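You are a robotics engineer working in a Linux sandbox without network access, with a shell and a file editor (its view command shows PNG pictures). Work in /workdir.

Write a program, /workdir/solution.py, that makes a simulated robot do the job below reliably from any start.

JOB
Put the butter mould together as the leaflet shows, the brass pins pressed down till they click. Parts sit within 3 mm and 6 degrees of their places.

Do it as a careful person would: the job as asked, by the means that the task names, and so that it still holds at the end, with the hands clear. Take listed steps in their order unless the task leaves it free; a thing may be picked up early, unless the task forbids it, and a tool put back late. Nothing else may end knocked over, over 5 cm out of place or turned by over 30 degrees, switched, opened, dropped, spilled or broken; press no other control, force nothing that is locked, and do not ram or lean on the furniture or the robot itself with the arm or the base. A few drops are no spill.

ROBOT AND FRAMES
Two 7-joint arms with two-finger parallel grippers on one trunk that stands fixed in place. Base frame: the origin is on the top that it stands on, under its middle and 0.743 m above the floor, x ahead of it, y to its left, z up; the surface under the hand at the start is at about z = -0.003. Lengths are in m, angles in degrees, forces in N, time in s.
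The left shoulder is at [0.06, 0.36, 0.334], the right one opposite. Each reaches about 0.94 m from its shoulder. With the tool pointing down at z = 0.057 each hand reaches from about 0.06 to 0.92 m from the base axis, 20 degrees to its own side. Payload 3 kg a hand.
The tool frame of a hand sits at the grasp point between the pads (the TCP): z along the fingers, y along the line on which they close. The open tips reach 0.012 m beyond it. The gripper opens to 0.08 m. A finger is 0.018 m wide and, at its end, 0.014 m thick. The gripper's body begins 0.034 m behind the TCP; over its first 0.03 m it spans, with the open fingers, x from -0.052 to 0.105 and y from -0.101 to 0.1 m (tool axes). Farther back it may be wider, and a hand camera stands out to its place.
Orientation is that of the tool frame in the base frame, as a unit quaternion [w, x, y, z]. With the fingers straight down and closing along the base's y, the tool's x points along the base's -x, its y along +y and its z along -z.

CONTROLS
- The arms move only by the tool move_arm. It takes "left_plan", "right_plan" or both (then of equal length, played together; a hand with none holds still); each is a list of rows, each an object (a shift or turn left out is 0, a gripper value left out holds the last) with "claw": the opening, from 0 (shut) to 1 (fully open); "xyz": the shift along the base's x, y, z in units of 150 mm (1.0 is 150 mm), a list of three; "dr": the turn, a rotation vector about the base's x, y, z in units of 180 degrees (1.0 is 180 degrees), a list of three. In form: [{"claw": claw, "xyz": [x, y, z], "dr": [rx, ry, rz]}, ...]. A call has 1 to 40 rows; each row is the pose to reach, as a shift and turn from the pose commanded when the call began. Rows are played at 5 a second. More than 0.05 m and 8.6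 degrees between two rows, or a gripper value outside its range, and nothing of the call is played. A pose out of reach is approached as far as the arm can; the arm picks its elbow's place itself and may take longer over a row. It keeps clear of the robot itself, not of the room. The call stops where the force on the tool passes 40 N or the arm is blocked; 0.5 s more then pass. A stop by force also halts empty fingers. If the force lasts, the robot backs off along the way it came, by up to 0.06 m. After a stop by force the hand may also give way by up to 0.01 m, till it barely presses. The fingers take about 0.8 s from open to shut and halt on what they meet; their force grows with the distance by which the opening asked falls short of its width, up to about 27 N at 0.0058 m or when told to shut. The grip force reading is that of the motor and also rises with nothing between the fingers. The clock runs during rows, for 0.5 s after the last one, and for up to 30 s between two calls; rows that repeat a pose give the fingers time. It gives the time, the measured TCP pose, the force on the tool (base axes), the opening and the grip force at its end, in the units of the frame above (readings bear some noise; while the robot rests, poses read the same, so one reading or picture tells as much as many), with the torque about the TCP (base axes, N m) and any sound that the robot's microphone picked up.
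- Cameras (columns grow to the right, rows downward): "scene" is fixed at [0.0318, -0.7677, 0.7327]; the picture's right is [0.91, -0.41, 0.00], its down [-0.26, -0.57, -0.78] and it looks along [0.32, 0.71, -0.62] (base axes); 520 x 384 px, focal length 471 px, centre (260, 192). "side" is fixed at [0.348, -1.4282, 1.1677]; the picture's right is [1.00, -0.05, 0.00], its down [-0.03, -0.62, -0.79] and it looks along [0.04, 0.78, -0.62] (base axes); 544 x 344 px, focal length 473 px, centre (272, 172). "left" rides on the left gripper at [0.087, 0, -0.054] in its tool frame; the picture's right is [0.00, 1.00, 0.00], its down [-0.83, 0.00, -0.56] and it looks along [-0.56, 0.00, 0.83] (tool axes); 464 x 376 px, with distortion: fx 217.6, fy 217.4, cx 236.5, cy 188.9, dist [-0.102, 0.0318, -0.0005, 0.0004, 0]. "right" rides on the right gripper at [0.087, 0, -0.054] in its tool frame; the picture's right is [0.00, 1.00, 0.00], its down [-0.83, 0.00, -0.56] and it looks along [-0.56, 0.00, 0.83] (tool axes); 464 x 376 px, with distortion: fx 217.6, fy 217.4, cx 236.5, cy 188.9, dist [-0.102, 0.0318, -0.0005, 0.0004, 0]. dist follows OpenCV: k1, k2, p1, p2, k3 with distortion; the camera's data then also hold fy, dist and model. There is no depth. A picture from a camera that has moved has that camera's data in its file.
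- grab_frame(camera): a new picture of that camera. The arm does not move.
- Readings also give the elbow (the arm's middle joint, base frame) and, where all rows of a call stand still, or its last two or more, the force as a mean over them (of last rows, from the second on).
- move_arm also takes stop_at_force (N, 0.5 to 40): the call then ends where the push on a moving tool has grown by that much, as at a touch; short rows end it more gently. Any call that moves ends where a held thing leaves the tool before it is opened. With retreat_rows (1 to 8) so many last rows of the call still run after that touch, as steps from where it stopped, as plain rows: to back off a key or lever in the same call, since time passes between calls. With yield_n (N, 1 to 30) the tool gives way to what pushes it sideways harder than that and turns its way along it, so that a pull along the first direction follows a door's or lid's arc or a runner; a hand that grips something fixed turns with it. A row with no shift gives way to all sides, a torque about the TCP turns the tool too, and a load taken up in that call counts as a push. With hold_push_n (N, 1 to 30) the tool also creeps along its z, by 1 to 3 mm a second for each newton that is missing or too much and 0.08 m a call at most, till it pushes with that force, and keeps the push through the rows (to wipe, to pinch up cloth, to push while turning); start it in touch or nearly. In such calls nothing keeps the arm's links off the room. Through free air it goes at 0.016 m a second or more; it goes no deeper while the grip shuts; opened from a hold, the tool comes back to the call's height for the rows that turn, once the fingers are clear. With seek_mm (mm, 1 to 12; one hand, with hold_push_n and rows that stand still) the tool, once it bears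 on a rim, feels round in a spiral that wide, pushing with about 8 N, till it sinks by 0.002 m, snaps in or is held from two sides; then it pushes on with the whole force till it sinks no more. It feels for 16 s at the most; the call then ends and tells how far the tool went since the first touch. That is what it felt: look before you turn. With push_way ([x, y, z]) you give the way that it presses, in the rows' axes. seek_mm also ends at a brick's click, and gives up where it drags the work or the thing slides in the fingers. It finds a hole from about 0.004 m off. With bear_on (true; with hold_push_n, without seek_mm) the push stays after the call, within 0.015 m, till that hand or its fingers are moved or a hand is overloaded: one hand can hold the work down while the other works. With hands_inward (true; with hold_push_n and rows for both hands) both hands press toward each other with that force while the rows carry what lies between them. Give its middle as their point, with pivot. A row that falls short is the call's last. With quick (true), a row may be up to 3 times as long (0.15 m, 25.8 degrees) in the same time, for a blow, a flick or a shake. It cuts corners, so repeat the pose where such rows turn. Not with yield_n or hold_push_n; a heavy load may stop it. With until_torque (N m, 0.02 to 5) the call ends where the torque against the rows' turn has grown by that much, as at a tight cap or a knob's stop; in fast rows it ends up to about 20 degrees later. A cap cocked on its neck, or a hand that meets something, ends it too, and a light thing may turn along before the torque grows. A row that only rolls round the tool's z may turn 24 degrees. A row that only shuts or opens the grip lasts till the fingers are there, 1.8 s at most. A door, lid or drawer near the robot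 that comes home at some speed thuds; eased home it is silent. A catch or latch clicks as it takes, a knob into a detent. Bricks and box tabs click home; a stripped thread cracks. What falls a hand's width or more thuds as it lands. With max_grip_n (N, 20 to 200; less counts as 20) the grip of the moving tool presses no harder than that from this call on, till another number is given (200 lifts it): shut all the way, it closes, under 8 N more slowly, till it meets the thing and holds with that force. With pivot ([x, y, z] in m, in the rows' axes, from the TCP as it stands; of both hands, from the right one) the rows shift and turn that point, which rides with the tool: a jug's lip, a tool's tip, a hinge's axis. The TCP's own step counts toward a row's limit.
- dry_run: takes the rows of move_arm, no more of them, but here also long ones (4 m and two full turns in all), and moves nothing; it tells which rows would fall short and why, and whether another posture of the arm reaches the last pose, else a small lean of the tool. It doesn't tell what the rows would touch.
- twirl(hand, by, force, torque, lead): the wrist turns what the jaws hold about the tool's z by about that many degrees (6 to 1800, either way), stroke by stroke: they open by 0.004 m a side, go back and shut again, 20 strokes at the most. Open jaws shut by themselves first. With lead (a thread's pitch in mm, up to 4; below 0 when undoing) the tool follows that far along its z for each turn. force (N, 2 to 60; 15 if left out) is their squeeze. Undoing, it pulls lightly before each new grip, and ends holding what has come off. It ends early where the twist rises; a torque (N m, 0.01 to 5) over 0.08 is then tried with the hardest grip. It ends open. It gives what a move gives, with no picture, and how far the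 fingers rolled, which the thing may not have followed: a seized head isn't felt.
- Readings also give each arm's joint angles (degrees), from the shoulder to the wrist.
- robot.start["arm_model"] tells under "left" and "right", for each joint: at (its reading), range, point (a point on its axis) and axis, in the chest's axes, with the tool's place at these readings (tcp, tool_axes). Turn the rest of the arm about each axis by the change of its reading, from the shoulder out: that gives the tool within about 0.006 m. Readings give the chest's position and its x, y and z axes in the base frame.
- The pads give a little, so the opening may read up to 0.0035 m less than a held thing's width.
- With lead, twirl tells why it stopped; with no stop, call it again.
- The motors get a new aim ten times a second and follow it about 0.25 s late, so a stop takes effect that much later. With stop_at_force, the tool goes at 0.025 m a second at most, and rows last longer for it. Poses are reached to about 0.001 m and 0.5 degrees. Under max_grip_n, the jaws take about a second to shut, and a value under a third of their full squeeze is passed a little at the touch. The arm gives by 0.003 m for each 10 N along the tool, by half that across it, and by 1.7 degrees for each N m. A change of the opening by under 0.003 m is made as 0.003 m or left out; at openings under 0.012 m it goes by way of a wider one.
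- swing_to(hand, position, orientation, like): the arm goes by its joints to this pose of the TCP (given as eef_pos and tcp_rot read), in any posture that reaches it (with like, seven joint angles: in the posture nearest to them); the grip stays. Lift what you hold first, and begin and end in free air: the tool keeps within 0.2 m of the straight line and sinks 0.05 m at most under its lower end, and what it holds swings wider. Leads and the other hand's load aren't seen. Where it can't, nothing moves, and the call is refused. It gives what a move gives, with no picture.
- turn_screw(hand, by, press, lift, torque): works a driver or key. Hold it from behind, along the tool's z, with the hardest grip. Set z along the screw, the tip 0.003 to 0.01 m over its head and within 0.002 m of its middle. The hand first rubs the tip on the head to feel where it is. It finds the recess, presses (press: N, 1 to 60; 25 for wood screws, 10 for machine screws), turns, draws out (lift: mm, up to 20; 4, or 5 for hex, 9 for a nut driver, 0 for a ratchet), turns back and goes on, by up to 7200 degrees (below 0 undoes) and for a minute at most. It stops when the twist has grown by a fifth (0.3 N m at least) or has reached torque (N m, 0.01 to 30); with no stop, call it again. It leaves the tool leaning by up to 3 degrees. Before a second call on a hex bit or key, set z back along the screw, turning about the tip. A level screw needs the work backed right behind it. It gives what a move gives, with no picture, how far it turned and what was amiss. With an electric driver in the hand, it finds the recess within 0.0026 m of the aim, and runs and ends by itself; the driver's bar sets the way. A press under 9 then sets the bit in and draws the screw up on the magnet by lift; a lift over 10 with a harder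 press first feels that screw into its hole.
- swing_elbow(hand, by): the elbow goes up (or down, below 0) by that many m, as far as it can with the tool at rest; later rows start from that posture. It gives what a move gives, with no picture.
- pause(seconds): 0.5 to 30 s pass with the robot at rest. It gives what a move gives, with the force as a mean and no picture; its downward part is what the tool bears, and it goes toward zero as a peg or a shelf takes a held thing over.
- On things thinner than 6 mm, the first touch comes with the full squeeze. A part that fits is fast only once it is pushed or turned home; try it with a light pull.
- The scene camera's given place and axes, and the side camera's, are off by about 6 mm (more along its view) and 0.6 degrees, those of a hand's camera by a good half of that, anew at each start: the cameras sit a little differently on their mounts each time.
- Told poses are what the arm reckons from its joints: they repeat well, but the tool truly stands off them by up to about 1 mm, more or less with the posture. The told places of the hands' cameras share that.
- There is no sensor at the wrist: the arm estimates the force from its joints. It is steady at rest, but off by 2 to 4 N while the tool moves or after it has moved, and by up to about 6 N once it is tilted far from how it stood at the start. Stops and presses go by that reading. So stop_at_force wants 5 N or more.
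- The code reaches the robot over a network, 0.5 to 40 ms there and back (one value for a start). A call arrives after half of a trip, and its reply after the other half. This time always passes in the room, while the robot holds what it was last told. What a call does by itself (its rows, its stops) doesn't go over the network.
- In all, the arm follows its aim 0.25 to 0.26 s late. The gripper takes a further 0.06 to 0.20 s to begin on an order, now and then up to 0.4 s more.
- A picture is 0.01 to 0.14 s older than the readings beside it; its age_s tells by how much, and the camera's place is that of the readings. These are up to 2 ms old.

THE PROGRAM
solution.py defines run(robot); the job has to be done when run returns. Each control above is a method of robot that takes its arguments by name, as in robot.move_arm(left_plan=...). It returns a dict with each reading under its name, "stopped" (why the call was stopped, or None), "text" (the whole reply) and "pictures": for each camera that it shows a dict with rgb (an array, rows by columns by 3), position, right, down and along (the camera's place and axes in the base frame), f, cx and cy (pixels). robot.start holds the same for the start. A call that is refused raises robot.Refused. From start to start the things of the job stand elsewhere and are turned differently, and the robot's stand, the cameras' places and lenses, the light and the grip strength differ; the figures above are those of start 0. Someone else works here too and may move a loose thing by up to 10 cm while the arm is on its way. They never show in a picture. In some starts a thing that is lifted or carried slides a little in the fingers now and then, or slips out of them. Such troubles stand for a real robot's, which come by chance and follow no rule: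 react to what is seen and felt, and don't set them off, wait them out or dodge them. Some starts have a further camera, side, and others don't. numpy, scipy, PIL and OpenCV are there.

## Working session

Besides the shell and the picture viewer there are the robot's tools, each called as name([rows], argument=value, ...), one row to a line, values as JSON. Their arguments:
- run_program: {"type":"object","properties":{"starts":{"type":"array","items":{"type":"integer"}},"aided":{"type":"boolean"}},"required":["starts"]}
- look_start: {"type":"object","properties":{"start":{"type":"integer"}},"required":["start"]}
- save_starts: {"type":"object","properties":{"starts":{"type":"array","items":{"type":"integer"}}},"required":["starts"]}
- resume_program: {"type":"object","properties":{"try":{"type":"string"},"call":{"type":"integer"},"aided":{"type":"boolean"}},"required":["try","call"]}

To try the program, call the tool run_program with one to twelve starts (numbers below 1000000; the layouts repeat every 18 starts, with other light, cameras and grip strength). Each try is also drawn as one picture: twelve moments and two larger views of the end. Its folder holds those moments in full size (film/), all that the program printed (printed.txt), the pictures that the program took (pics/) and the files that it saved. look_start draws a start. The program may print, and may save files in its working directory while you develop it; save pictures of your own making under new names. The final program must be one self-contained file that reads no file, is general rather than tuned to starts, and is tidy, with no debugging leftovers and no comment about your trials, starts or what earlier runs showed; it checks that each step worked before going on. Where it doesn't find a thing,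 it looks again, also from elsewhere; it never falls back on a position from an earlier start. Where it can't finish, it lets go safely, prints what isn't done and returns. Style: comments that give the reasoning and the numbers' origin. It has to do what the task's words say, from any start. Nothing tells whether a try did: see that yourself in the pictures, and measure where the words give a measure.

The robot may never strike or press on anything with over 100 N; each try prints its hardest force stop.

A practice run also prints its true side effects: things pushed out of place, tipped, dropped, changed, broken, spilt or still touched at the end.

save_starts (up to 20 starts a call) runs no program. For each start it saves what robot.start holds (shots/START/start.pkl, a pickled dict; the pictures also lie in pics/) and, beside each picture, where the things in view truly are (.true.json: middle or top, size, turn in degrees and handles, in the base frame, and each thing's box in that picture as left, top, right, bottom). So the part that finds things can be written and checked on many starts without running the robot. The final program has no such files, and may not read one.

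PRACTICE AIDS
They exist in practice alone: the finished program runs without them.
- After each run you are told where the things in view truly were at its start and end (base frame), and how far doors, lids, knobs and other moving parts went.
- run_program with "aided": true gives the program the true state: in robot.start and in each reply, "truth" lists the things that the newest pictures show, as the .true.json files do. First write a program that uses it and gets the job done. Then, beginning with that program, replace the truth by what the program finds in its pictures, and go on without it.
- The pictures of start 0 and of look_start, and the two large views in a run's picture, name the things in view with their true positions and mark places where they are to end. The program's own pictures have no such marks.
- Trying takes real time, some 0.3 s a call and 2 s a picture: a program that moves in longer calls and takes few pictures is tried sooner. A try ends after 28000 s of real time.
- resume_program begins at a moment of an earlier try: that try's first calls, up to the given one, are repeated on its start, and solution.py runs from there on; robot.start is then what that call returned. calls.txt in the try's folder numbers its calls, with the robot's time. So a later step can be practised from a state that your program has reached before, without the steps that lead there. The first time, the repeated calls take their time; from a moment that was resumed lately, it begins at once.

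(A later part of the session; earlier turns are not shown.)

View /workdir/dev/all_scene.png

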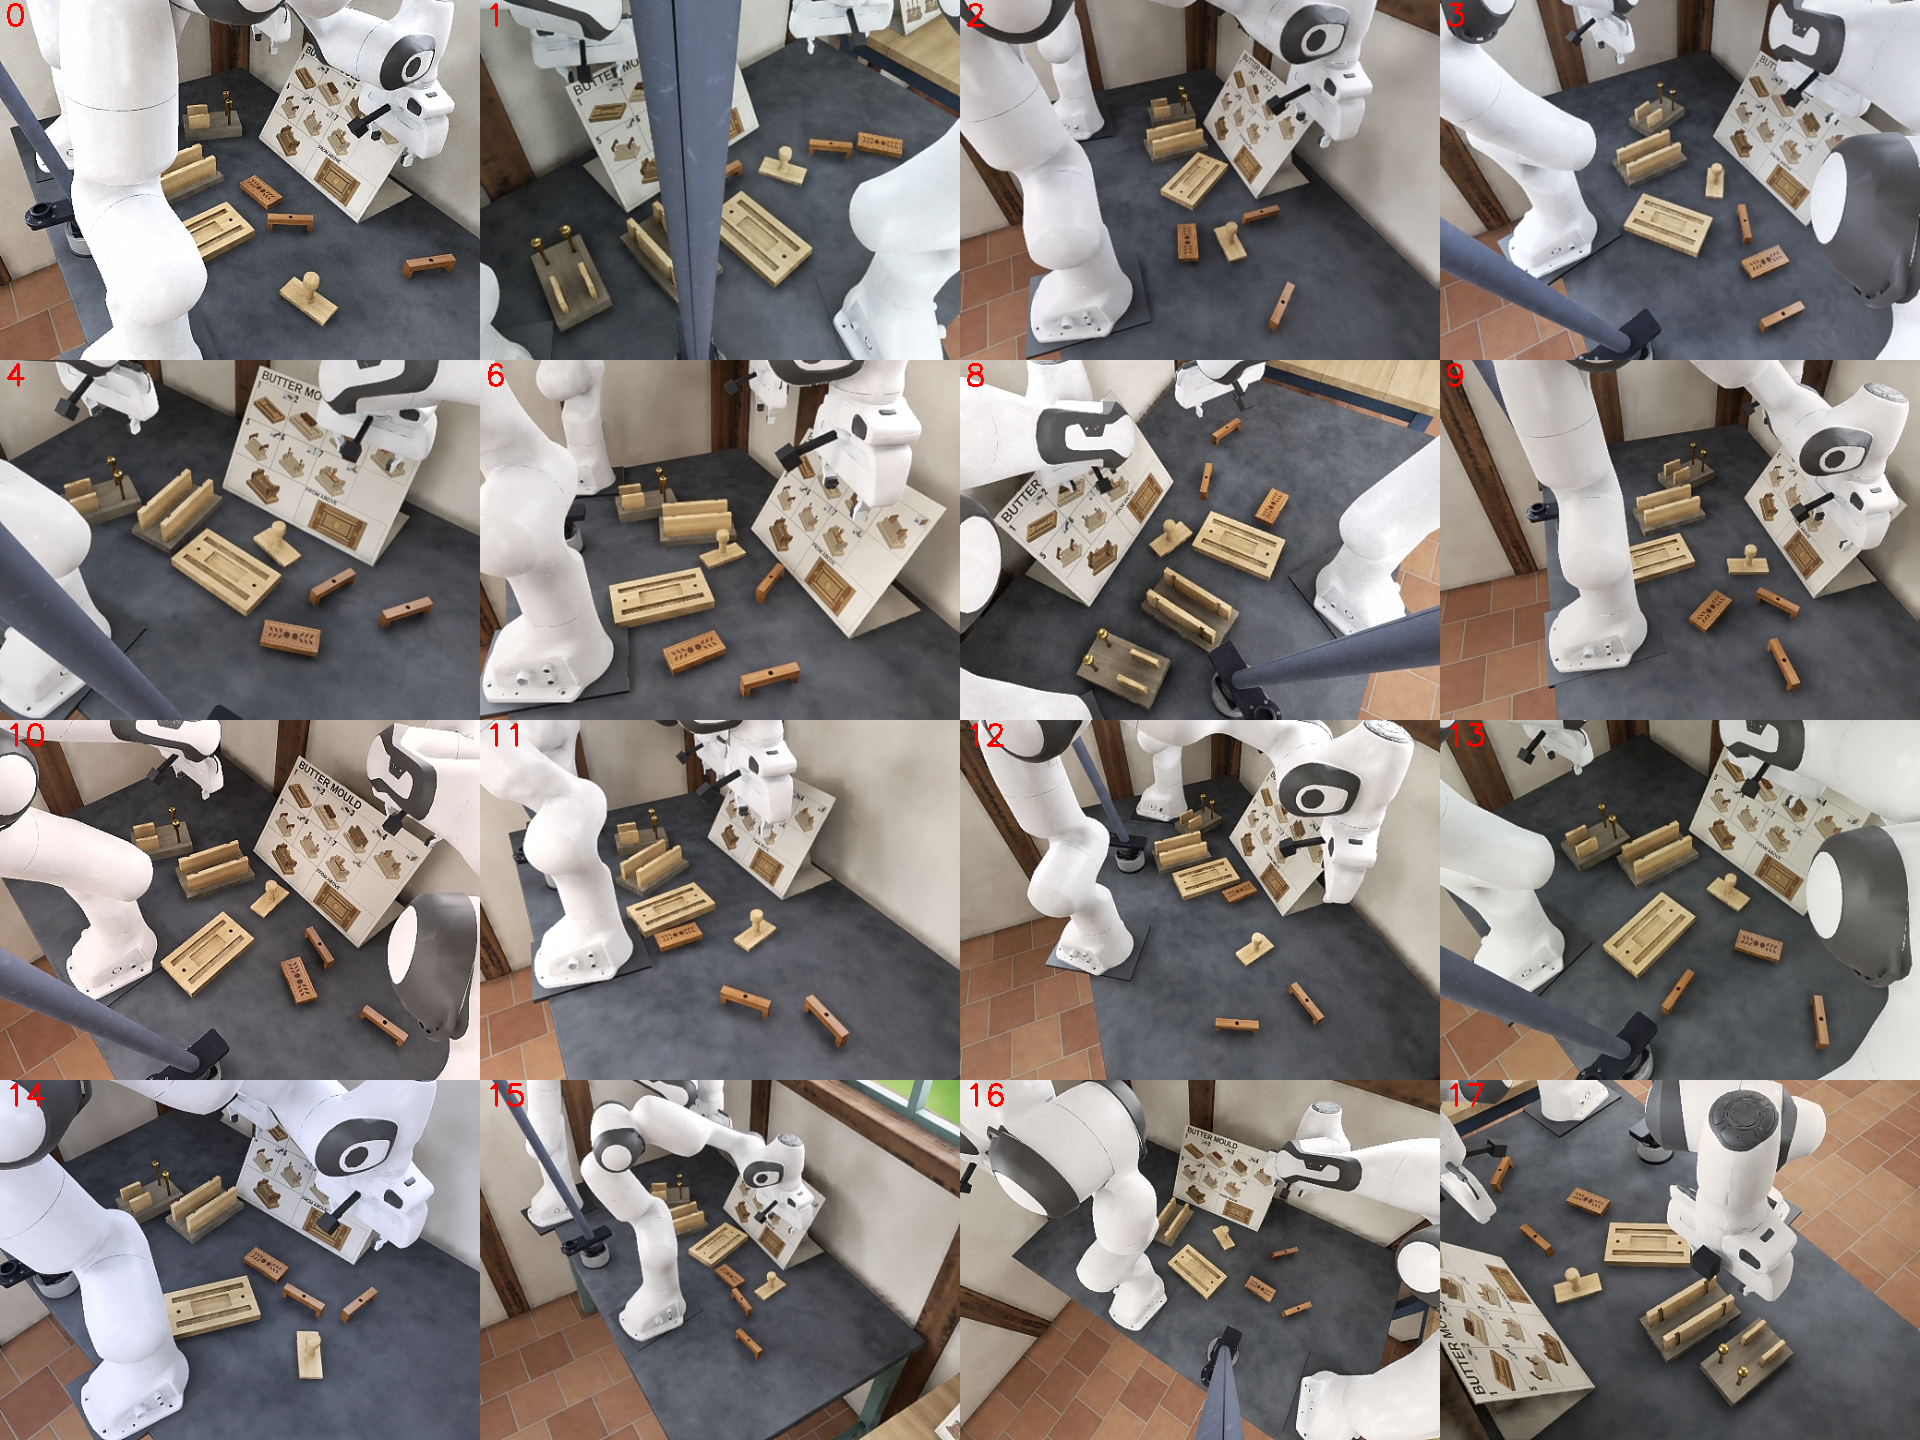

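```bash
cd /workdir; python3 -c "
import cv2,scipy,numpy,PIL;print(cv2.__version__,scipy.__version__,numpy.__version__)
try:
    import matplotlib; print('mpl')
except Exception as e: print(e)
"; cat > dev/plot.py <<'E'
import json,glob,pickle,numpy as np,cv2,os,sys
ss=sorted(int(x) for x in os.listdir('shots') if os.path.exists(f'shots/{x}/start.pkl'))
if len(sys.argv)>1: ss=[int(a) for a in sys.argv[1:]]
ims=[]
S=350
def P(x,y): return (int(330-y*S),int(320-x*S))
for s in ss:
    d=pickle.load(open(f'shots/{s}/start.pkl','rb'))
    th={}
    for f in glob.glob(f'shots/{s}/pics/*.true.json'):
        for t in json.load(open(f))['things']:
            th[(t['name'],tuple(t['centre']))]=t
    im=np.full((350,600,3),255,np.uint8)
    for t in th.values():
        a=np.radians(t['yaw']);R=np.array([[np.cos(a),-np.sin(a)],[np.sin(a),np.cos(a)]])
        c=[P(*(np.array(t['centre'][:2])+R@np.array([i*t['size'][0]/2,j*t['size'][1]/2]))) for i,j in((1,1),(1,-1),(-1,-1),(-1,1))]
        col={'wooden yoke':(0,0,255),'butter presser':(0,160,0),'carved print block':(255,0,255),'butter mould base':(255,0,0)}.get(t['name'],(0,0,0))
        cv2.polylines(im,[np.array(c)],True,col,1,cv2.LINE_AA)
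    for y in(.36,-.36): cv2.circle(im,P(.06,y),30,(128,128,128))
    for k in('left','right'): cv2.drawMarker(im,P(*d[k+'_eef_pos'][:2]),(0,128,255))
    cv2.putText(im,f'{s} n={len(th)}',(5,25),0,.7,(255,0,0),2);cv2.rectangle(im,(0,0),(599,349),(0,0,0));ims.append(im)
while len(ims)%3: ims.append(ims[0]*0)
cv2.imwrite('dev/layouts.png',np.vstack([np.hstack(ims[i:i+3]) for i in range(0,len(ims),3)]))
E
python3 dev/plot.py; grep -E "==|side|leaflet|base" dev/lay.txt | cut -c1-90 | tail -56
```

```text
4.12.0 1.16.1 2.3.5
No module named 'matplotlib'
   leaflet [0.659, 0.152, 0.126] [0.42, 0.193, 0.265] -94.0 0 [-0.007, 0.258] {}
== 6 [0.5513, 0.0988, 0.2801] [0.511, -0.4232, 0.3312] [ 0.2274 -0.8966  0.6223] ['scene',
   butter mould base [0.233, -0.232, 0.004] [0.21, 0.116, 0.022] 7.0 0 [-0.007, 0.015] {}
   grooved side [0.35, -0.018, 0.033] [0.176, 0.014, 0.064] -3.0 0 [0.001, 0.065] {}
   grooved side [0.353, 0.048, 0.033] [0.176, 0.014, 0.064] -3.0 0 [0.001, 0.065] {}
   leaflet [0.64, -0.189, 0.125] [0.42, 0.193, 0.265] -77.0 0 [-0.007, 0.258] {}
== 8 [0.4809, 0.0654, 0.2381] [0.4843, -0.2508, 0.2909] [-0.1266  0.1696  0.9022] ['scene'
   butter mould base [0.294, -0.203, 0.002] [0.21, 0.116, 0.022] -146.0 0 [-0.009, 0.013] 
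   grooved side [0.19, 0.024, 0.031] [0.176, 0.014, 0.064] 26.0 0 [-0.001, 0.063] {}
   grooved side [0.219, -0.035, 0.031] [0.176, 0.014, 0.064] 26.0 0 [-0.001, 0.063] {}
   leaflet [0.532, 0.068, 0.124] [0.42, 0.193, 0.265] -57.0 0 [-0.009, 0.257] {}
== 9 [0.6163, 0.0073, 0.2413] [0.5296, -0.4132, 0.2396] [ 0.0654 -0.8531  0.7602] ['scene'
   butter mould base [0.191, -0.177, 0.009] [0.21, 0.116, 0.022] -176.0 0 [-0.002, 0.02] {
   grooved side [0.285, 0.028, 0.038] [0.176, 0.014, 0.064] 6.0 0 [0.006, 0.07] {}
   grooved side [0.292, -0.038, 0.038] [0.176, 0.014, 0.064] 6.0 0 [0.006, 0.07] {}
   leaflet [0.649, -0.207, 0.131] [0.42, 0.193, 0.265] -90.0 0 [-0.002, 0.264] {}
== 10 [0.3738, 0.4592, 0.2833] [0.5894, 0.0054, 0.3267] [-0.0685 -0.2293  0.9207] ['scene'
   butter mould base [0.201, 0.212, 0.007] [0.21, 0.116, 0.022] -177.0 0 [-0.004, 0.018] {
   grooved side [0.363, 0.366, 0.036] [0.176, 0.014, 0.064] -18.0 0 [0.004, 0.068] {}
   grooved side [0.383, 0.429, 0.036] [0.176, 0.014, 0.064] -18.0 0 [0.004, 0.068] {}
   leaflet [0.602, 0.177, 0.128] [0.42, 0.193, 0.265] -93.0 0 [-0.004, 0.261] {}
== 11 [0.4849, -0.0184, 0.2464] [0.3873, -0.4856, 0.3372] [ 0.0783 -1.1116  0.6827] ['scen
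   butter mould base [0.258, -0.27, 0.004] [0.21, 0.116, 0.022] -169.0 0 [-0.007, 0.015] {
   grooved side [0.241, -0.049, 0.033] [0.176, 0.014, 0.064] 31.0 0 [0.001, 0.065] {}
   grooved side [0.275, -0.106, 0.033] [0.176, 0.014, 0.064] 31.0 0 [0.001, 0.065] {}
   leaflet [0.621, -0.12, 0.126] [0.42, 0.193, 0.265] -81.0 0 [-0.007, 0.258] {}
== 12 [0.5172, 0.2136, 0.2899] [0.5993, -0.3088, 0.3401] [ 0.4418 -0.7971  0.8065] ['scene
   butter mould base [0.291, -0.032, 0.004] [0.21, 0.116, 0.022] 33.0 0 [-0.007, 0.015] {}
   grooved side [0.161, 0.094, 0.033] [0.176, 0.014, 0.064] 32.0 0 [0.001, 0.065] {}
   grooved side [0.196, 0.038, 0.033] [0.176, 0.014, 0.064] 32.0 0 [0.001, 0.065] {}
   leaflet [0.534, 0.083, 0.126] [0.42, 0.193, 0.265] -58.0 0 [-0.007, 0.258] {}
== 13 [0.3994, 0.5397, 0.2512] [0.5269, 0.0424, 0.3312] [-0.1227 -0.2199  0.8983] ['scene'
   butter mould base [0.264, 0.163, 0.004] [0.21, 0.116, 0.022] -4.0 0 [-0.007, 0.015] {}
   grooved side [0.454, 0.274, 0.033] [0.176, 0.014, 0.064] -19.0 0 [0.001, 0.065] {}
   grooved side [0.476, 0.336, 0.033] [0.176, 0.014, 0.064] -19.0 0 [0.001, 0.065] {}
   leaflet [0.672, 0.08, 0.125] [0.42, 0.193, 0.265] -99.0 0 [-0.007, 0.258] {}
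== 14 [0.5602, -0.052, 0.2447] [0.4577, -0.4919, 0.2981] [-0.0205 -0.7408  0.8136] ['scene
   butter mould base [0.251, -0.305, 0.011] [0.21, 0.116, 0.022] 157.0 0 [0.0, 0.022] {}
   grooved side [0.422, -0.006, 0.04] [0.176, 0.014, 0.064] 6.0 0 [0.008, 0.072] {}
   grooved side [0.429, -0.071, 0.04] [0.176, 0.014, 0.064] 6.0 0 [0.008, 0.072] {}
   leaflet [0.677, -0.208, 0.133] [0.42, 0.193, 0.265] -80.0 0 [0.0, 0.265] {}
== 15 [0.5118, -0.0616, 0.3386] [0.3991, -0.5403, 0.3045] [-0.4803 -1.2961  1.2633] ['scen
   butter mould base [0.396, -0.242, 0.007] [0.21, 0.116, 0.022] -172.0 0 [-0.004, 0.018] 
   grooved side [0.341, -0.09, 0.036] [0.176, 0.014, 0.064] -12.0 0 [0.004, 0.068] {}
   grooved side [0.356, -0.025, 0.036] [0.176, 0.014, 0.064] -12.0 0 [0.004, 0.068] {}
   leaflet [0.621, -0.299, 0.129] [0.42, 0.193, 0.265] -99.0 0 [-0.004, 0.261] {}
== 16 [0.0693, 0.7795, 0.3389] [0.5602, 0.0497, 0.2379] [-0.1038  0.0315  0.8867] ['scene'
   butter mould base [0.223, 0.225, 0.006] [0.21, 0.116, 0.022] 77.0 0 [-0.005, 0.017] {}
   grooved side [0.355, 0.462, 0.035] [0.176, 0.014, 0.064] 1.0 0 [0.003, 0.067] {}
   grooved side [0.356, 0.396, 0.035] [0.176, 0.014, 0.064] 1.0 0 [0.003, 0.067] {}
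   leaflet [0.598, 0.303, 0.128] [0.42, 0.193, 0.265] -88.0 0 [-0.005, 0.261] {}
== 17 [0.353, 0.5155, 0.3223] [0.5405, 0.0653, 0.2857] [0.6334 0.6963 0.8664] ['scene', 'r
   butter mould base [0.256, 0.227, 0.004] [0.21, 0.116, 0.022] 131.0 0 [-0.007, 0.015] {}
   grooved side [0.325, 0.405, 0.033] [0.176, 0.014, 0.064] -14.0 0 [0.001, 0.065] {}
   grooved side [0.341, 0.469, 0.033] [0.176, 0.014, 0.064] -14.0 0 [0.001, 0.065] {}
   leaflet [0.653, 0.173, 0.125] [0.42, 0.193, 0.265] -97.0 0 [-0.007, 0.258] {}
```

View /workdir/dev/layouts.png

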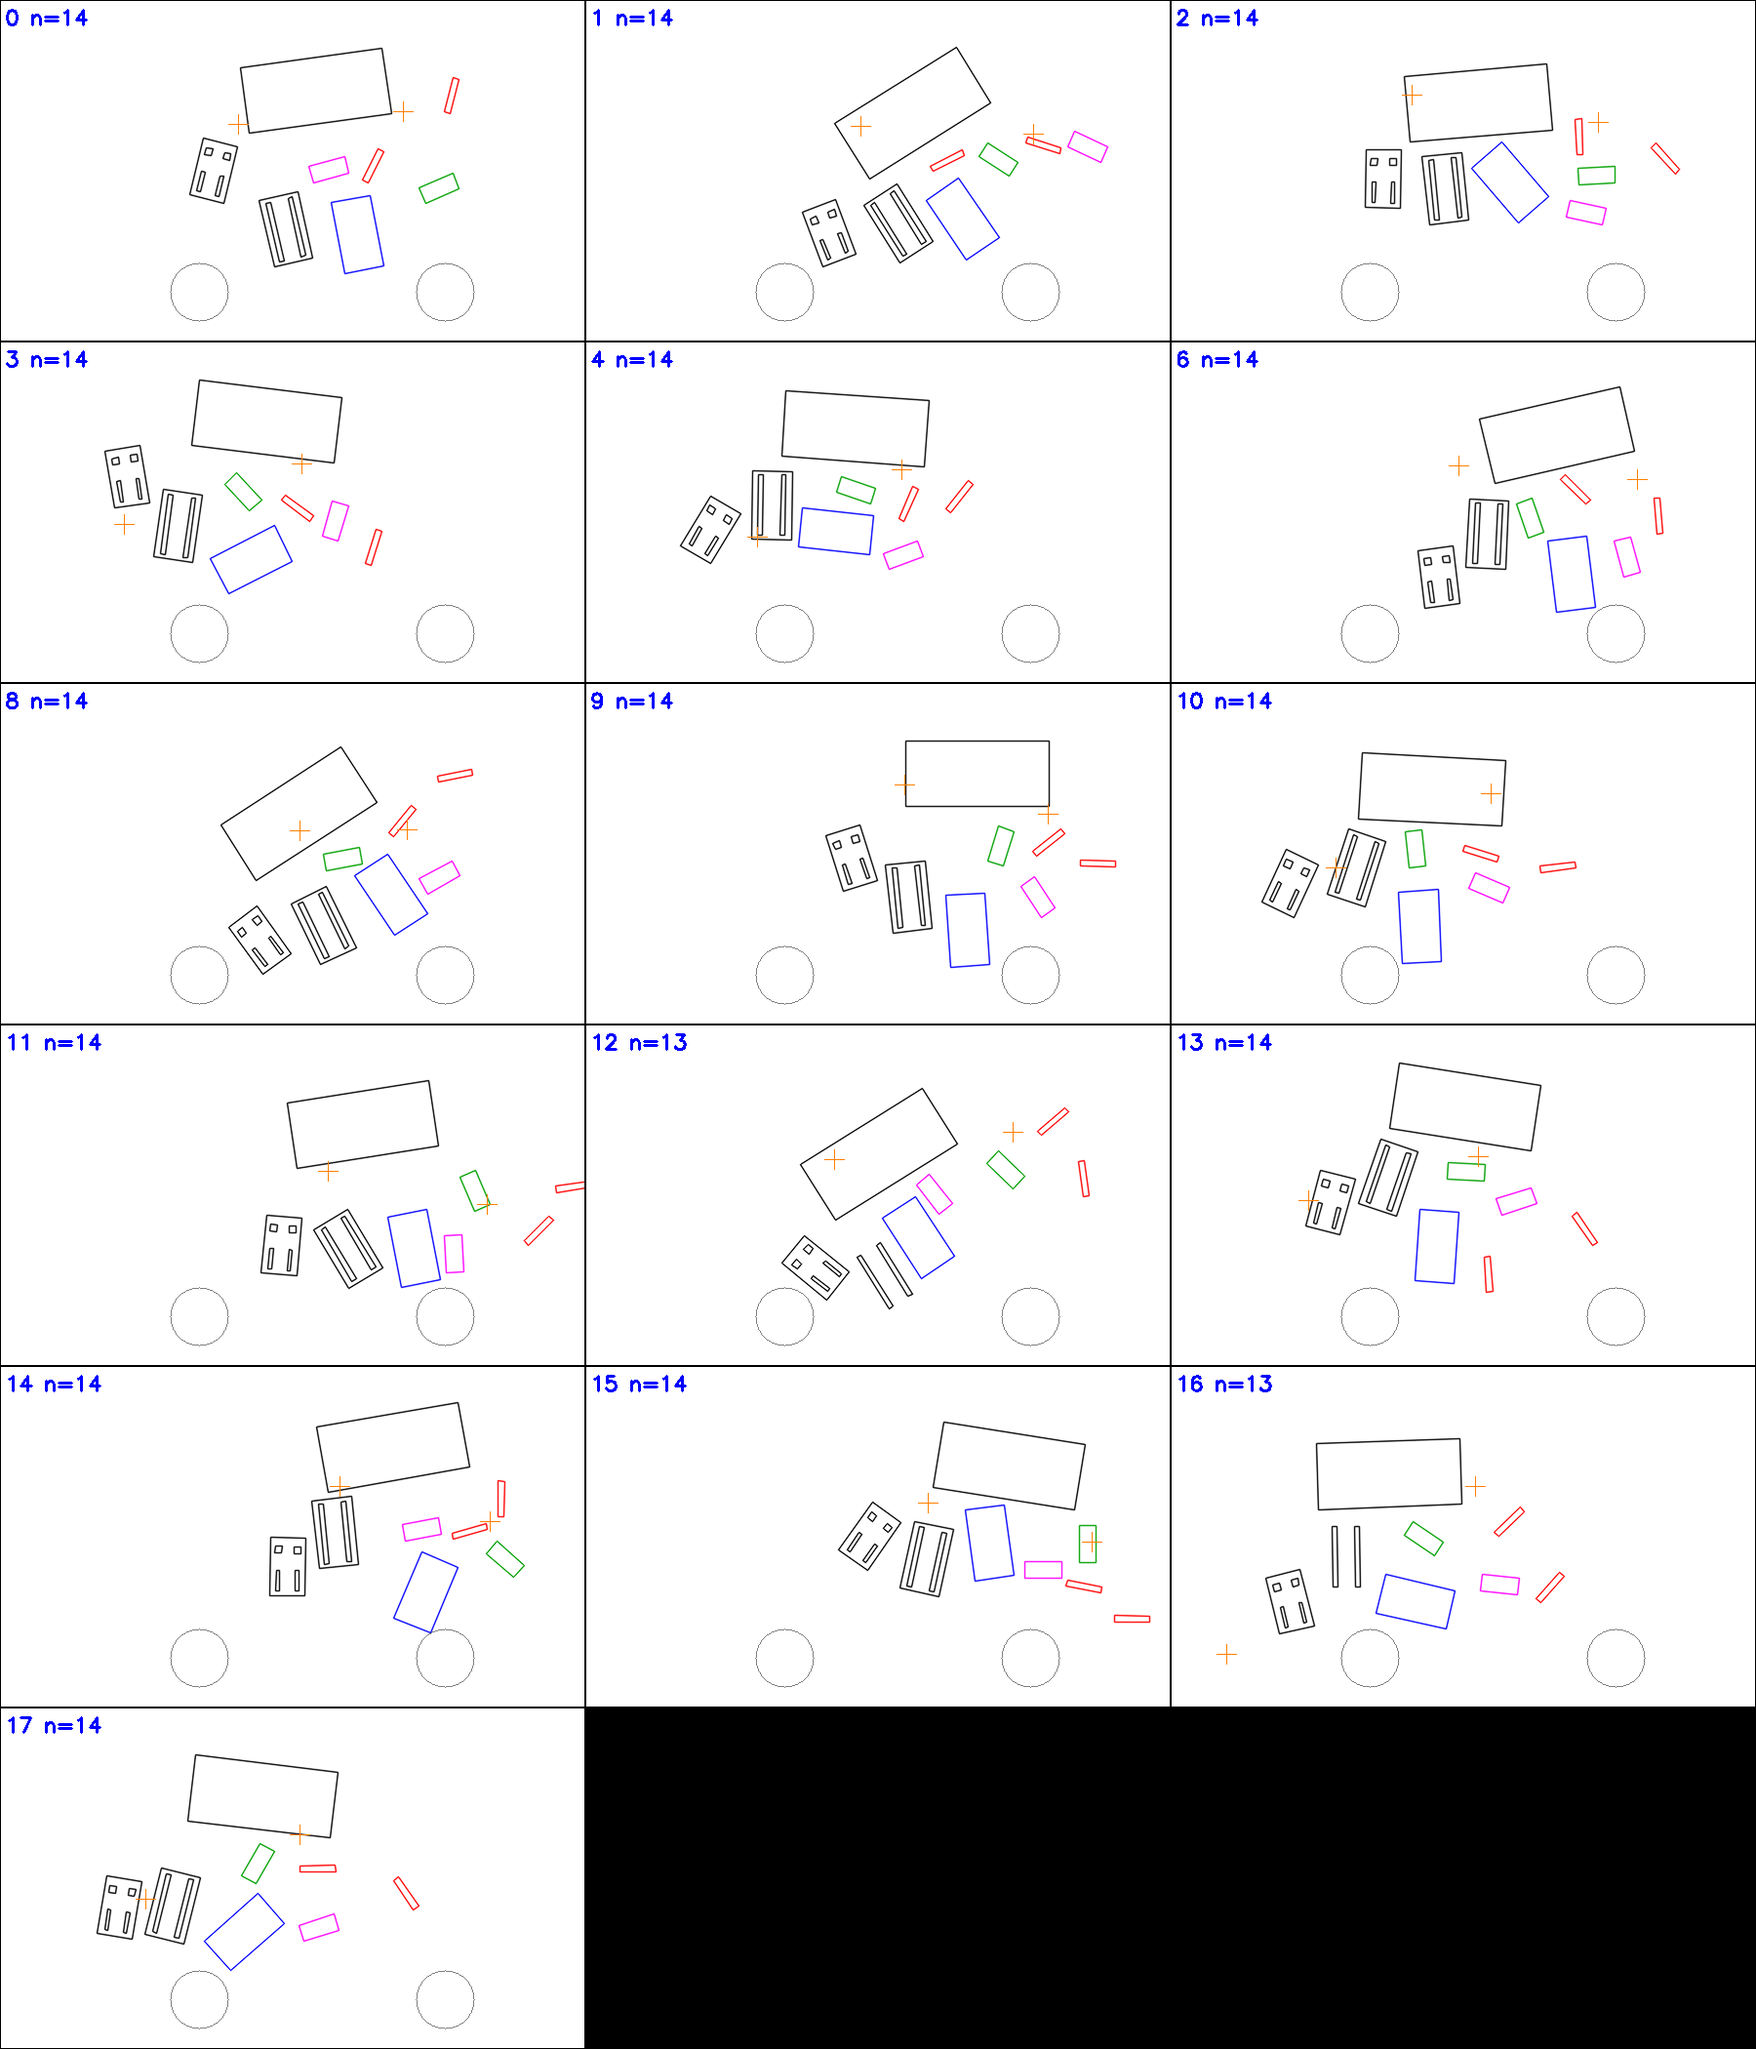

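```bash
cd /workdir; cat > dev/lib0.py <<'E'
import numpy as np, pickle, time
from scipy.spatial.transform import Rotation as Rot
def q2R(q): return Rot.from_quat([q[1],q[2],q[3],q[0]]).as_matrix()
def Rz(d): return Rot.from_euler('z',d,degrees=True).as_matrix()
def Ry(d): return Rot.from_euler('y',d,degrees=True).as_matrix()
def Rx(d): return Rot.from_euler('x',d,degrees=True).as_matrix()
DOWN=np.diag([-1.,1,-1])
CAMP=np.array([.087,0,-.054]); CAMA=np.array([-.5625,0,.8268])
class Arm:
    def __init__(s,robot,h):
        s.r=robot;s.h=h;s.last=robot.start
        s.p=np.array(robot.start[h+'_eef_pos']);s.R=q2R(robot.start[h+'_tcp_rot'])
    def go(s,p,R=None,claw=None,step=.045,astep=8,**kw):
        p=np.array(p,float);R=s.R if R is None else R
        d=p-s.p;rv=Rot.from_matrix(R@s.R.T).as_rotvec()
        n=int(max(1,np.ceil(np.linalg.norm(d)/step),np.ceil(np.degrees(np.linalg.norm(rv))/astep)));n=min(n,40)
        rows=[dict(xyz=list(d*(i+1)/n/.15),dr=list(rv*(i+1)/n/np.pi)) for i in range(n)]
        if claw is not None:
            for r in rows:r['claw']=claw
        o=s.r.move_arm(**{s.h+'_plan':rows},**kw);s.last=o
        m=np.array(o[s.h+'_eef_pos']);Rm=q2R(o[s.h+'_tcp_rot'])
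        print(s.h,'go',p.round(4),'err',((m-p)*1000).round(1),np.degrees(Rot.from_matrix(Rm@R.T).as_rotvec()).round(2),o['stopped'],o[s.h+'_joint angles'],o[s.h+'_wrist_force'],list(o['pictures']))
        s.p,s.R=p,R
        if o['stopped'] or np.linalg.norm(m-p)>.004: s.p,s.R=m,Rm; print(o['text'])
        return o
    def lookpose(s,target,yaw,pitch,dist):
        # pitch: camera's angle from the vertical
        R=Rz(yaw)@Ry(-(pitch-34.2))@DOWN
        return np.array(target)-R@CAMA*dist-R@CAMP,R
def T(o,name): return [t for t in o['truth'] if t['name']==name]
E
cat dev/lib0.py > solution.py; cat >> solution.py <<'E'
def run(robot):
    print(robot.start['truth'] if not isinstance(robot.start['truth'],list) else robot.start['truth'][0])
    L=Arm(robot,'left');Rr=Arm(robot,'right')
    t=time.time()
    o=L.go([.4,.45,.35]);print(o['text'],time.time()-t,o.keys())
    Rr.go([.4,-.2,.35])
    pics=[]
    c=np.array([.635,.016,.129]);Ry_=Rz(8)
    up=Ry_@np.array([.5,0,.866]);sd=Ry_@np.array([0,1,0.])
    for u,v,d in[(0,0.03,.3),(-.14,.085,.17),(-.05,.085,.17),(.05,.085,.17),(.14,.085,.17),(.14,0.0,.17),(.05,0,.17),(-.05,0,.17),(-.14,0,.17),(-.1,-.06,.17),(.1,-.06,.17)]:
        p,R=Rr.lookpose(c+sd*u+up*v,8,60,d)
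        o=Rr.go(p,R)
        if 'right' not in o['pictures']: o=robot.grab_frame(camera='right')
        pics.append(o['pictures']['right'])
    pickle.dump(pics,open('leaf.pkl','wb'))
E
```

```text
(no output)
```

run_program(starts=[0], aided=true)

```text
start 0: the program ran to its end; ended at 20 s after 24 calls; force stops 0; side effects: none; picture: runs/003_start0/film.png
truly, at the start (base frame, m): butter mould base middle [0.228, -0.105, 0.008], turned -169.0 degrees; carved print block middle [0.417, -0.021, 0.007], turned -76.0 degrees; grooved side middle [0.235, 0.138, 0.037], turned 13.0 degrees; end piece middle [0.383, 0.354, 0.041], turned -104.0 degrees; wooden yoke middle [0.429, -0.15, 0.015], turned 63.0 degrees; grooved side middle [0.25, 0.073, 0.037], turned 13.0 degrees; end piece middle [0.369, 0.3, 0.041], turned -104.0 degrees; wooden yoke middle [0.634, -0.38, 0.015], turned -104.0 degrees; butter presser middle [0.363, -0.344, 0.037], turned -67.0 degrees; brass pin middle [0.47, 0.332, 0.055], turned -104.0 degrees; brass pin middle [0.456, 0.278, 0.055], turned -104.0 degrees; leaflet middle [0.649, 0.018, 0.129], turned -82.0 degrees; short drainer middle [0.415, 0.317, 0.012], turned -104.0 degrees; long drainer middle [0.242, 0.105, 0.007], turned -77.0 degrees
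truly, at the end (base frame, m): butter mould base middle [0.228, -0.105, 0.008], turned -169.0 degrees; carved print block middle [0.417, -0.021, 0.007], turned -76.0 degrees; grooved side middle [0.235, 0.138, 0.037], turned 13.0 degrees; end piece middle [0.383, 0.354, 0.041], turned -104.0 degrees; wooden yoke middle [0.429, -0.15, 0.015], turned 63.0 degrees; grooved side middle [0.25, 0.073, 0.037], turned 13.0 degrees; end piece middle [0.369, 0.3, 0.041], turned -104.0 degrees; wooden yoke middle [0.634, -0.38, 0.015], turned -104.0 degrees; butter presser middle [0.363, -0.344, 0.037], turned -67.0 degrees; brass pin middle [0.47, 0.332, 0.055], turned -104.0 degrees; brass pin middle [0.456, 0.278, 0.055], turned -104.0 degrees; leaflet middle [0.649, 0.018, 0.129], turned -82.0 degrees; short drainer middle [0.415, 0.317, 0.012], turned -104.0 degrees; long drainer middle [0.242, 0.105, 0.007], turned -77.0 degrees
h: 0.08
right_grasp_force: 0.1
right_joint angles: [8.2, 5.7, 4.9, 126.2, -0.7, 48.2, 13.7]
right_elbow: [0.1709, -0.3371, 0.6399]
left joints allow a turn about the tool's z of: [250.0, -190.0]
chest position: [-0.0001, 0.0, 0.3339]
chest axes: [[1.0, 0.0001, 0.0], [-0.0001, 1.0, 0.0], [0.0, 0.0, 1.0]] 1.144097089767456 dict_keys(['stopped', 'text', 'time', 'left_eef_pos', 'left_tcp_rot', 'left_wrist_force', 'left_wrist_torque', 'left_gripper_width', 'left_grasp_force', 'left_joint angles', 'left_elbow', 'right_eef_pos', 'right_tcp_rot', 'right_wrist_force', 'right_wrist_torque', 'right_gripper_width', 'right_grasp_force', 'right_joint angles', 'right_elbow', "left joints allow a turn about the tool's z of", 'chest position', 'chest axes', 'truth', 'pictures'])
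right go [ 0.4  -0.2   0.35] err [-0.5  0.3 -0.8] [-0.   -0.23 -0.11] None [14.3, -32.2, 9.9, 147.1, 5.7, 64.6, 20.5] [-1.5, -0.9, -0.9] []
right go [ 0.4933 -0.0039  0.2941] err [ 0.7 -1.2  0.1] [-0.17 -0.05 -0.04] None [8.5, -3.4, 31.9, 135.0, -25.7, 28.4, 53.3] [-0.6, 0.1, 0.7] []
right go [ 0.6516 -0.123   0.2768] err [-0.5  0.9 -0.3] [-0.17 -0.05 -0.04] None [-0.6, 10.8, 22.6, 122.7, -24.8, 24.0, 33.4] [-0.2, 2.2, 0.5] []
right go [ 0.6391 -0.0339  0.2768] err [ 0.2 -0.2 -0.6] [-0.17 -0.05 -0.04] None [8.3, 15.6, 22.4, 115.4, -31.6, 29.3, 45.6] [-2.1, -1.3, 0.8] []
right go [0.6251 0.0651 0.2768] err [-0.5 -0.6 -0.8] [-0.4   0.07 -0.09] None [18.4, 23.1, 22.1, 103.9, -36.5, 37.1, 55.4] [-2.9, 1.2, 1.7] []
right go [0.6126 0.1542 0.2768] err [-0.6 -0.4  0.1] [-0.17 -0.05 -0.04] None [27.6, 32.0, 21.6, 89.6, -38.6, 45.0, 60.3] [-2.5, 1.3, 1.0] []
right go [0.5705 0.1483 0.2032] err [ 0.2 -0.2 -0.1] [-0.17 -0.05 -0.04] None [30.4, 31.9, 18.2, 100.0, -44.8, 36.2, 70.1] [-1.4, 1.9, 0.4] []
right go [0.583  0.0592 0.2032] err [ 0.2 -0.2  0.3] [ 0.03 -0.15  0.12] None [21.4, 23.8, 18.6, 113.2, -45.5, 28.0, 66.7] [-1.9, 0.3, 0.6] []
right go [ 0.597  -0.0398  0.2032] err [-0.6  0.8 -0.5] [-0.17 -0.05 -0.04] None [13.0, 17.0, 16.8, 124.3, -43.5, 20.0, 58.8] [-0.4, 0.0, 0.1] []
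right go [ 0.6095 -0.129   0.2032] err [-0.2  1.  -0.1] [ 0.02 -0.04  0.13] None [4.1, 12.9, 16.2, 131.6, -38.5, 13.4, 46.8] [0.5, 1.3, 1.2] []
right go [ 0.5742 -0.0935  0.1512] err [-0.1  0.9  0.1] [-0.17 -0.05 -0.04] None [15.5, 17.6, 7.5, 131.7, -56.4, 10.3, 68.2] [-0.6, -0.5, 1.8] []
right go [0.5464 0.1045 0.1512] err [ 0.   0.6 -0.6] [-0.38  0.07 -0.21] None [29.6, 30.1, 15.3, 110.6, -52.3, 28.0, 78.1] [-0.7, 0.0, 1.0] []
```

```bash
cd /workdir; ls runs/003_start0 runs/003_start0/pics; head -30 runs/003_start0/printed.txt; head -5 runs/003_start0/calls.txt; python3 -c "
import pickle,numpy as np,cv2
p=pickle.load(open('runs/003_start0/leaf.pkl','rb'))
ims=[cv2.resize(x['rgb'][::-1,::-1,::-1],None,fx=2,fy=2,interpolation=cv2.INTER_CUBIC) for x in p]
cv2.imwrite('dev/a.png',cv2.resize(ims[0],None,fx=1.5,fy=1.5))
cv2.imwrite('dev/b.png',np.vstack([np.hstack([ims[4],ims[2]]),np.hstack([ims[5],ims[8]])]))
"
```

```text
runs/003_start0:
calls.txt
film
film.png
leaf.pkl
pics
printed.txt
solution.py

runs/003_start0/pics:
000_left.json
000_left.png
000_right.json
000_right.png
000_scene.json
000_scene.png
000_side.json
000_side.png
005_right.json
005_right.png
007_right.json
007_right.png
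009_right.json
009_right.png
012_right.json
012_right.png
014_right.json
014_right.png
016_right.json
016_right.png
018_right.json
018_right.png
021_right.json
021_right.png
023_right.json
023_right.png
025_right.json
025_right.png
027_right.json
027_right.png
{'name': 'butter mould base', 'centre': [0.228, -0.105, 0.008], 'size': [0.21, 0.116, 0.022], 'yaw': -169.0, 'tilt': 0, 'foot_top_z': [-0.003, 0.019]}
left go [0.4  0.45 0.35] err [-0.5  0.2 -0.3] [-0.34 -0.23 -0.11] None [-3.7, -37.1, -10.1, 150.4, -6.3, 66.2, -9.4] [0.1, -1.1, 1.4] []
time: 1.7
left_eef_pos: [0.3995, 0.4502, 0.3497]
left_tcp_rot: [0.002, 0.001, 1.0, -0.003]
left_wrist_force: [0.1, -1.1, 1.4]
left_wrist_torque: [0.2, 0.05, -0.02]
left_gripper_width: 0.08
left_grasp_force: 0.1
left_joint angles: [-3.7, -37.1, -10.1, 150.4, -6.3, 66.2, -9.4]
left_elbow: [-0.067, 0.366, 0.6351]
right_eef_pos: [0.5884, -0.2375, 0.2389]
right_tcp_rot: [0.0, 0.001, 1.0, 0.0]
right_wrist_force: [-1.0, -0.4, 0.2]
right_wrist_torque: [0.14, -0.05, 0.07]
right_gripper_width: 0.08
right_grasp_force: 0.1
right_joint angles: [8.2, 5.7, 4.9, 126.2, -0.7, 48.2, 13.7]
right_elbow: [0.1709, -0.3371, 0.6399]
left joints allow a turn about the tool's z of: [250.0, -190.0]
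chest position: [-0.0001, 0.0, 0.3339]
chest axes: [[1.0, 0.0001, 0.0], [-0.0001, 1.0, 0.0], [0.0, 0.0, 1.0]] 1.144097089767456 dict_keys(['stopped', 'text', 'time', 'left_eef_pos', 'left_tcp_rot', 'left_wrist_force', 'left_wrist_torque', 'left_gripper_width', 'left_grasp_force', 'left_joint angles', 'left_elbow', 'right_eef_pos', 'right_tcp_rot', 'right_wrist_force', 'right_wrist_torque', 'right_gripper_width', 'right_grasp_force', 'right_joint angles', 'right_elbow', "left joints allow a turn about the tool's z of", 'chest position', 'chest axes', 'truth', 'pictures'])
right go [ 0.4  -0.2   0.35] err [-0.5  0.3 -0.8] [-0.   -0.23 -0.11] None [14.3, -32.2, 9.9, 147.1, 5.7, 64.6, 20.5] [-1.5, -0.9, -0.9] []
right go [ 0.4933 -0.0039  0.2941] err [ 0.7 -1.2  0.1] [-0.17 -0.05 -0.04] None [8.5, -3.4, 31.9, 135.0, -25.7, 28.4, 53.3] [-0.6, 0.1, 0.7] []
right go [ 0.6516 -0.123   0.2768] err [-0.5  0.9 -0.3] [-0.17 -0.05 -0.04] None [-0.6, 10.8, 22.6, 122.7, -24.8, 24.0, 33.4] [-0.2, 2.2, 0.5] []
right go [ 0.6391 -0.0339  0.2768] err [ 0.2 -0.2 -0.6] [-0.17 -0.05 -0.04] None [8.3, 15.6, 22.4, 115.4, -31.6, 29.3, 45.6] [-2.1, -1.3, 0.8] []
right go [0.6251 0.0651 0.2768] err [-0.5 -0.6 -0.8] [-0.4   0.07 -0.09] None [18.4, 23.1, 22.1, 103.9, -36.5, 37.1, 55.4] [-2.9, 1.2, 1.7] []
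right go [0.6126 0.1542 0.2768] err [-0.6 -0.4  0.1] [-0.17 -0.05 -0.04] None [27.6, 32.0, 21.6, 89.6, -38.6, 45.0, 60.3] [-2.5, 1.3, 1.0] []
right go [0.5705 0.1483 0.2032] err [ 0.2 -0.2 -0.1] [-0.17 -0.05 -0.04] None [30.4, 31.9, 18.2, 100.0, -44.8, 36.2, 70.1] [-1.4, 1.9, 0.4] []
right go [0.583  0.0592 0.2032] err [ 0.2 -0.2  0.3] [ 0.03 -0.15  0.12] None [21.4, 23.8, 18.6, 113.2, -45.5, 28.0, 66.7] [-1.9, 0.3, 0.6] []
1 1.7 s move_arm
2 3.2 s move_arm
3 5.5 s move_arm
4 5.5 s grab_frame
5 7.8 s move_arm
```

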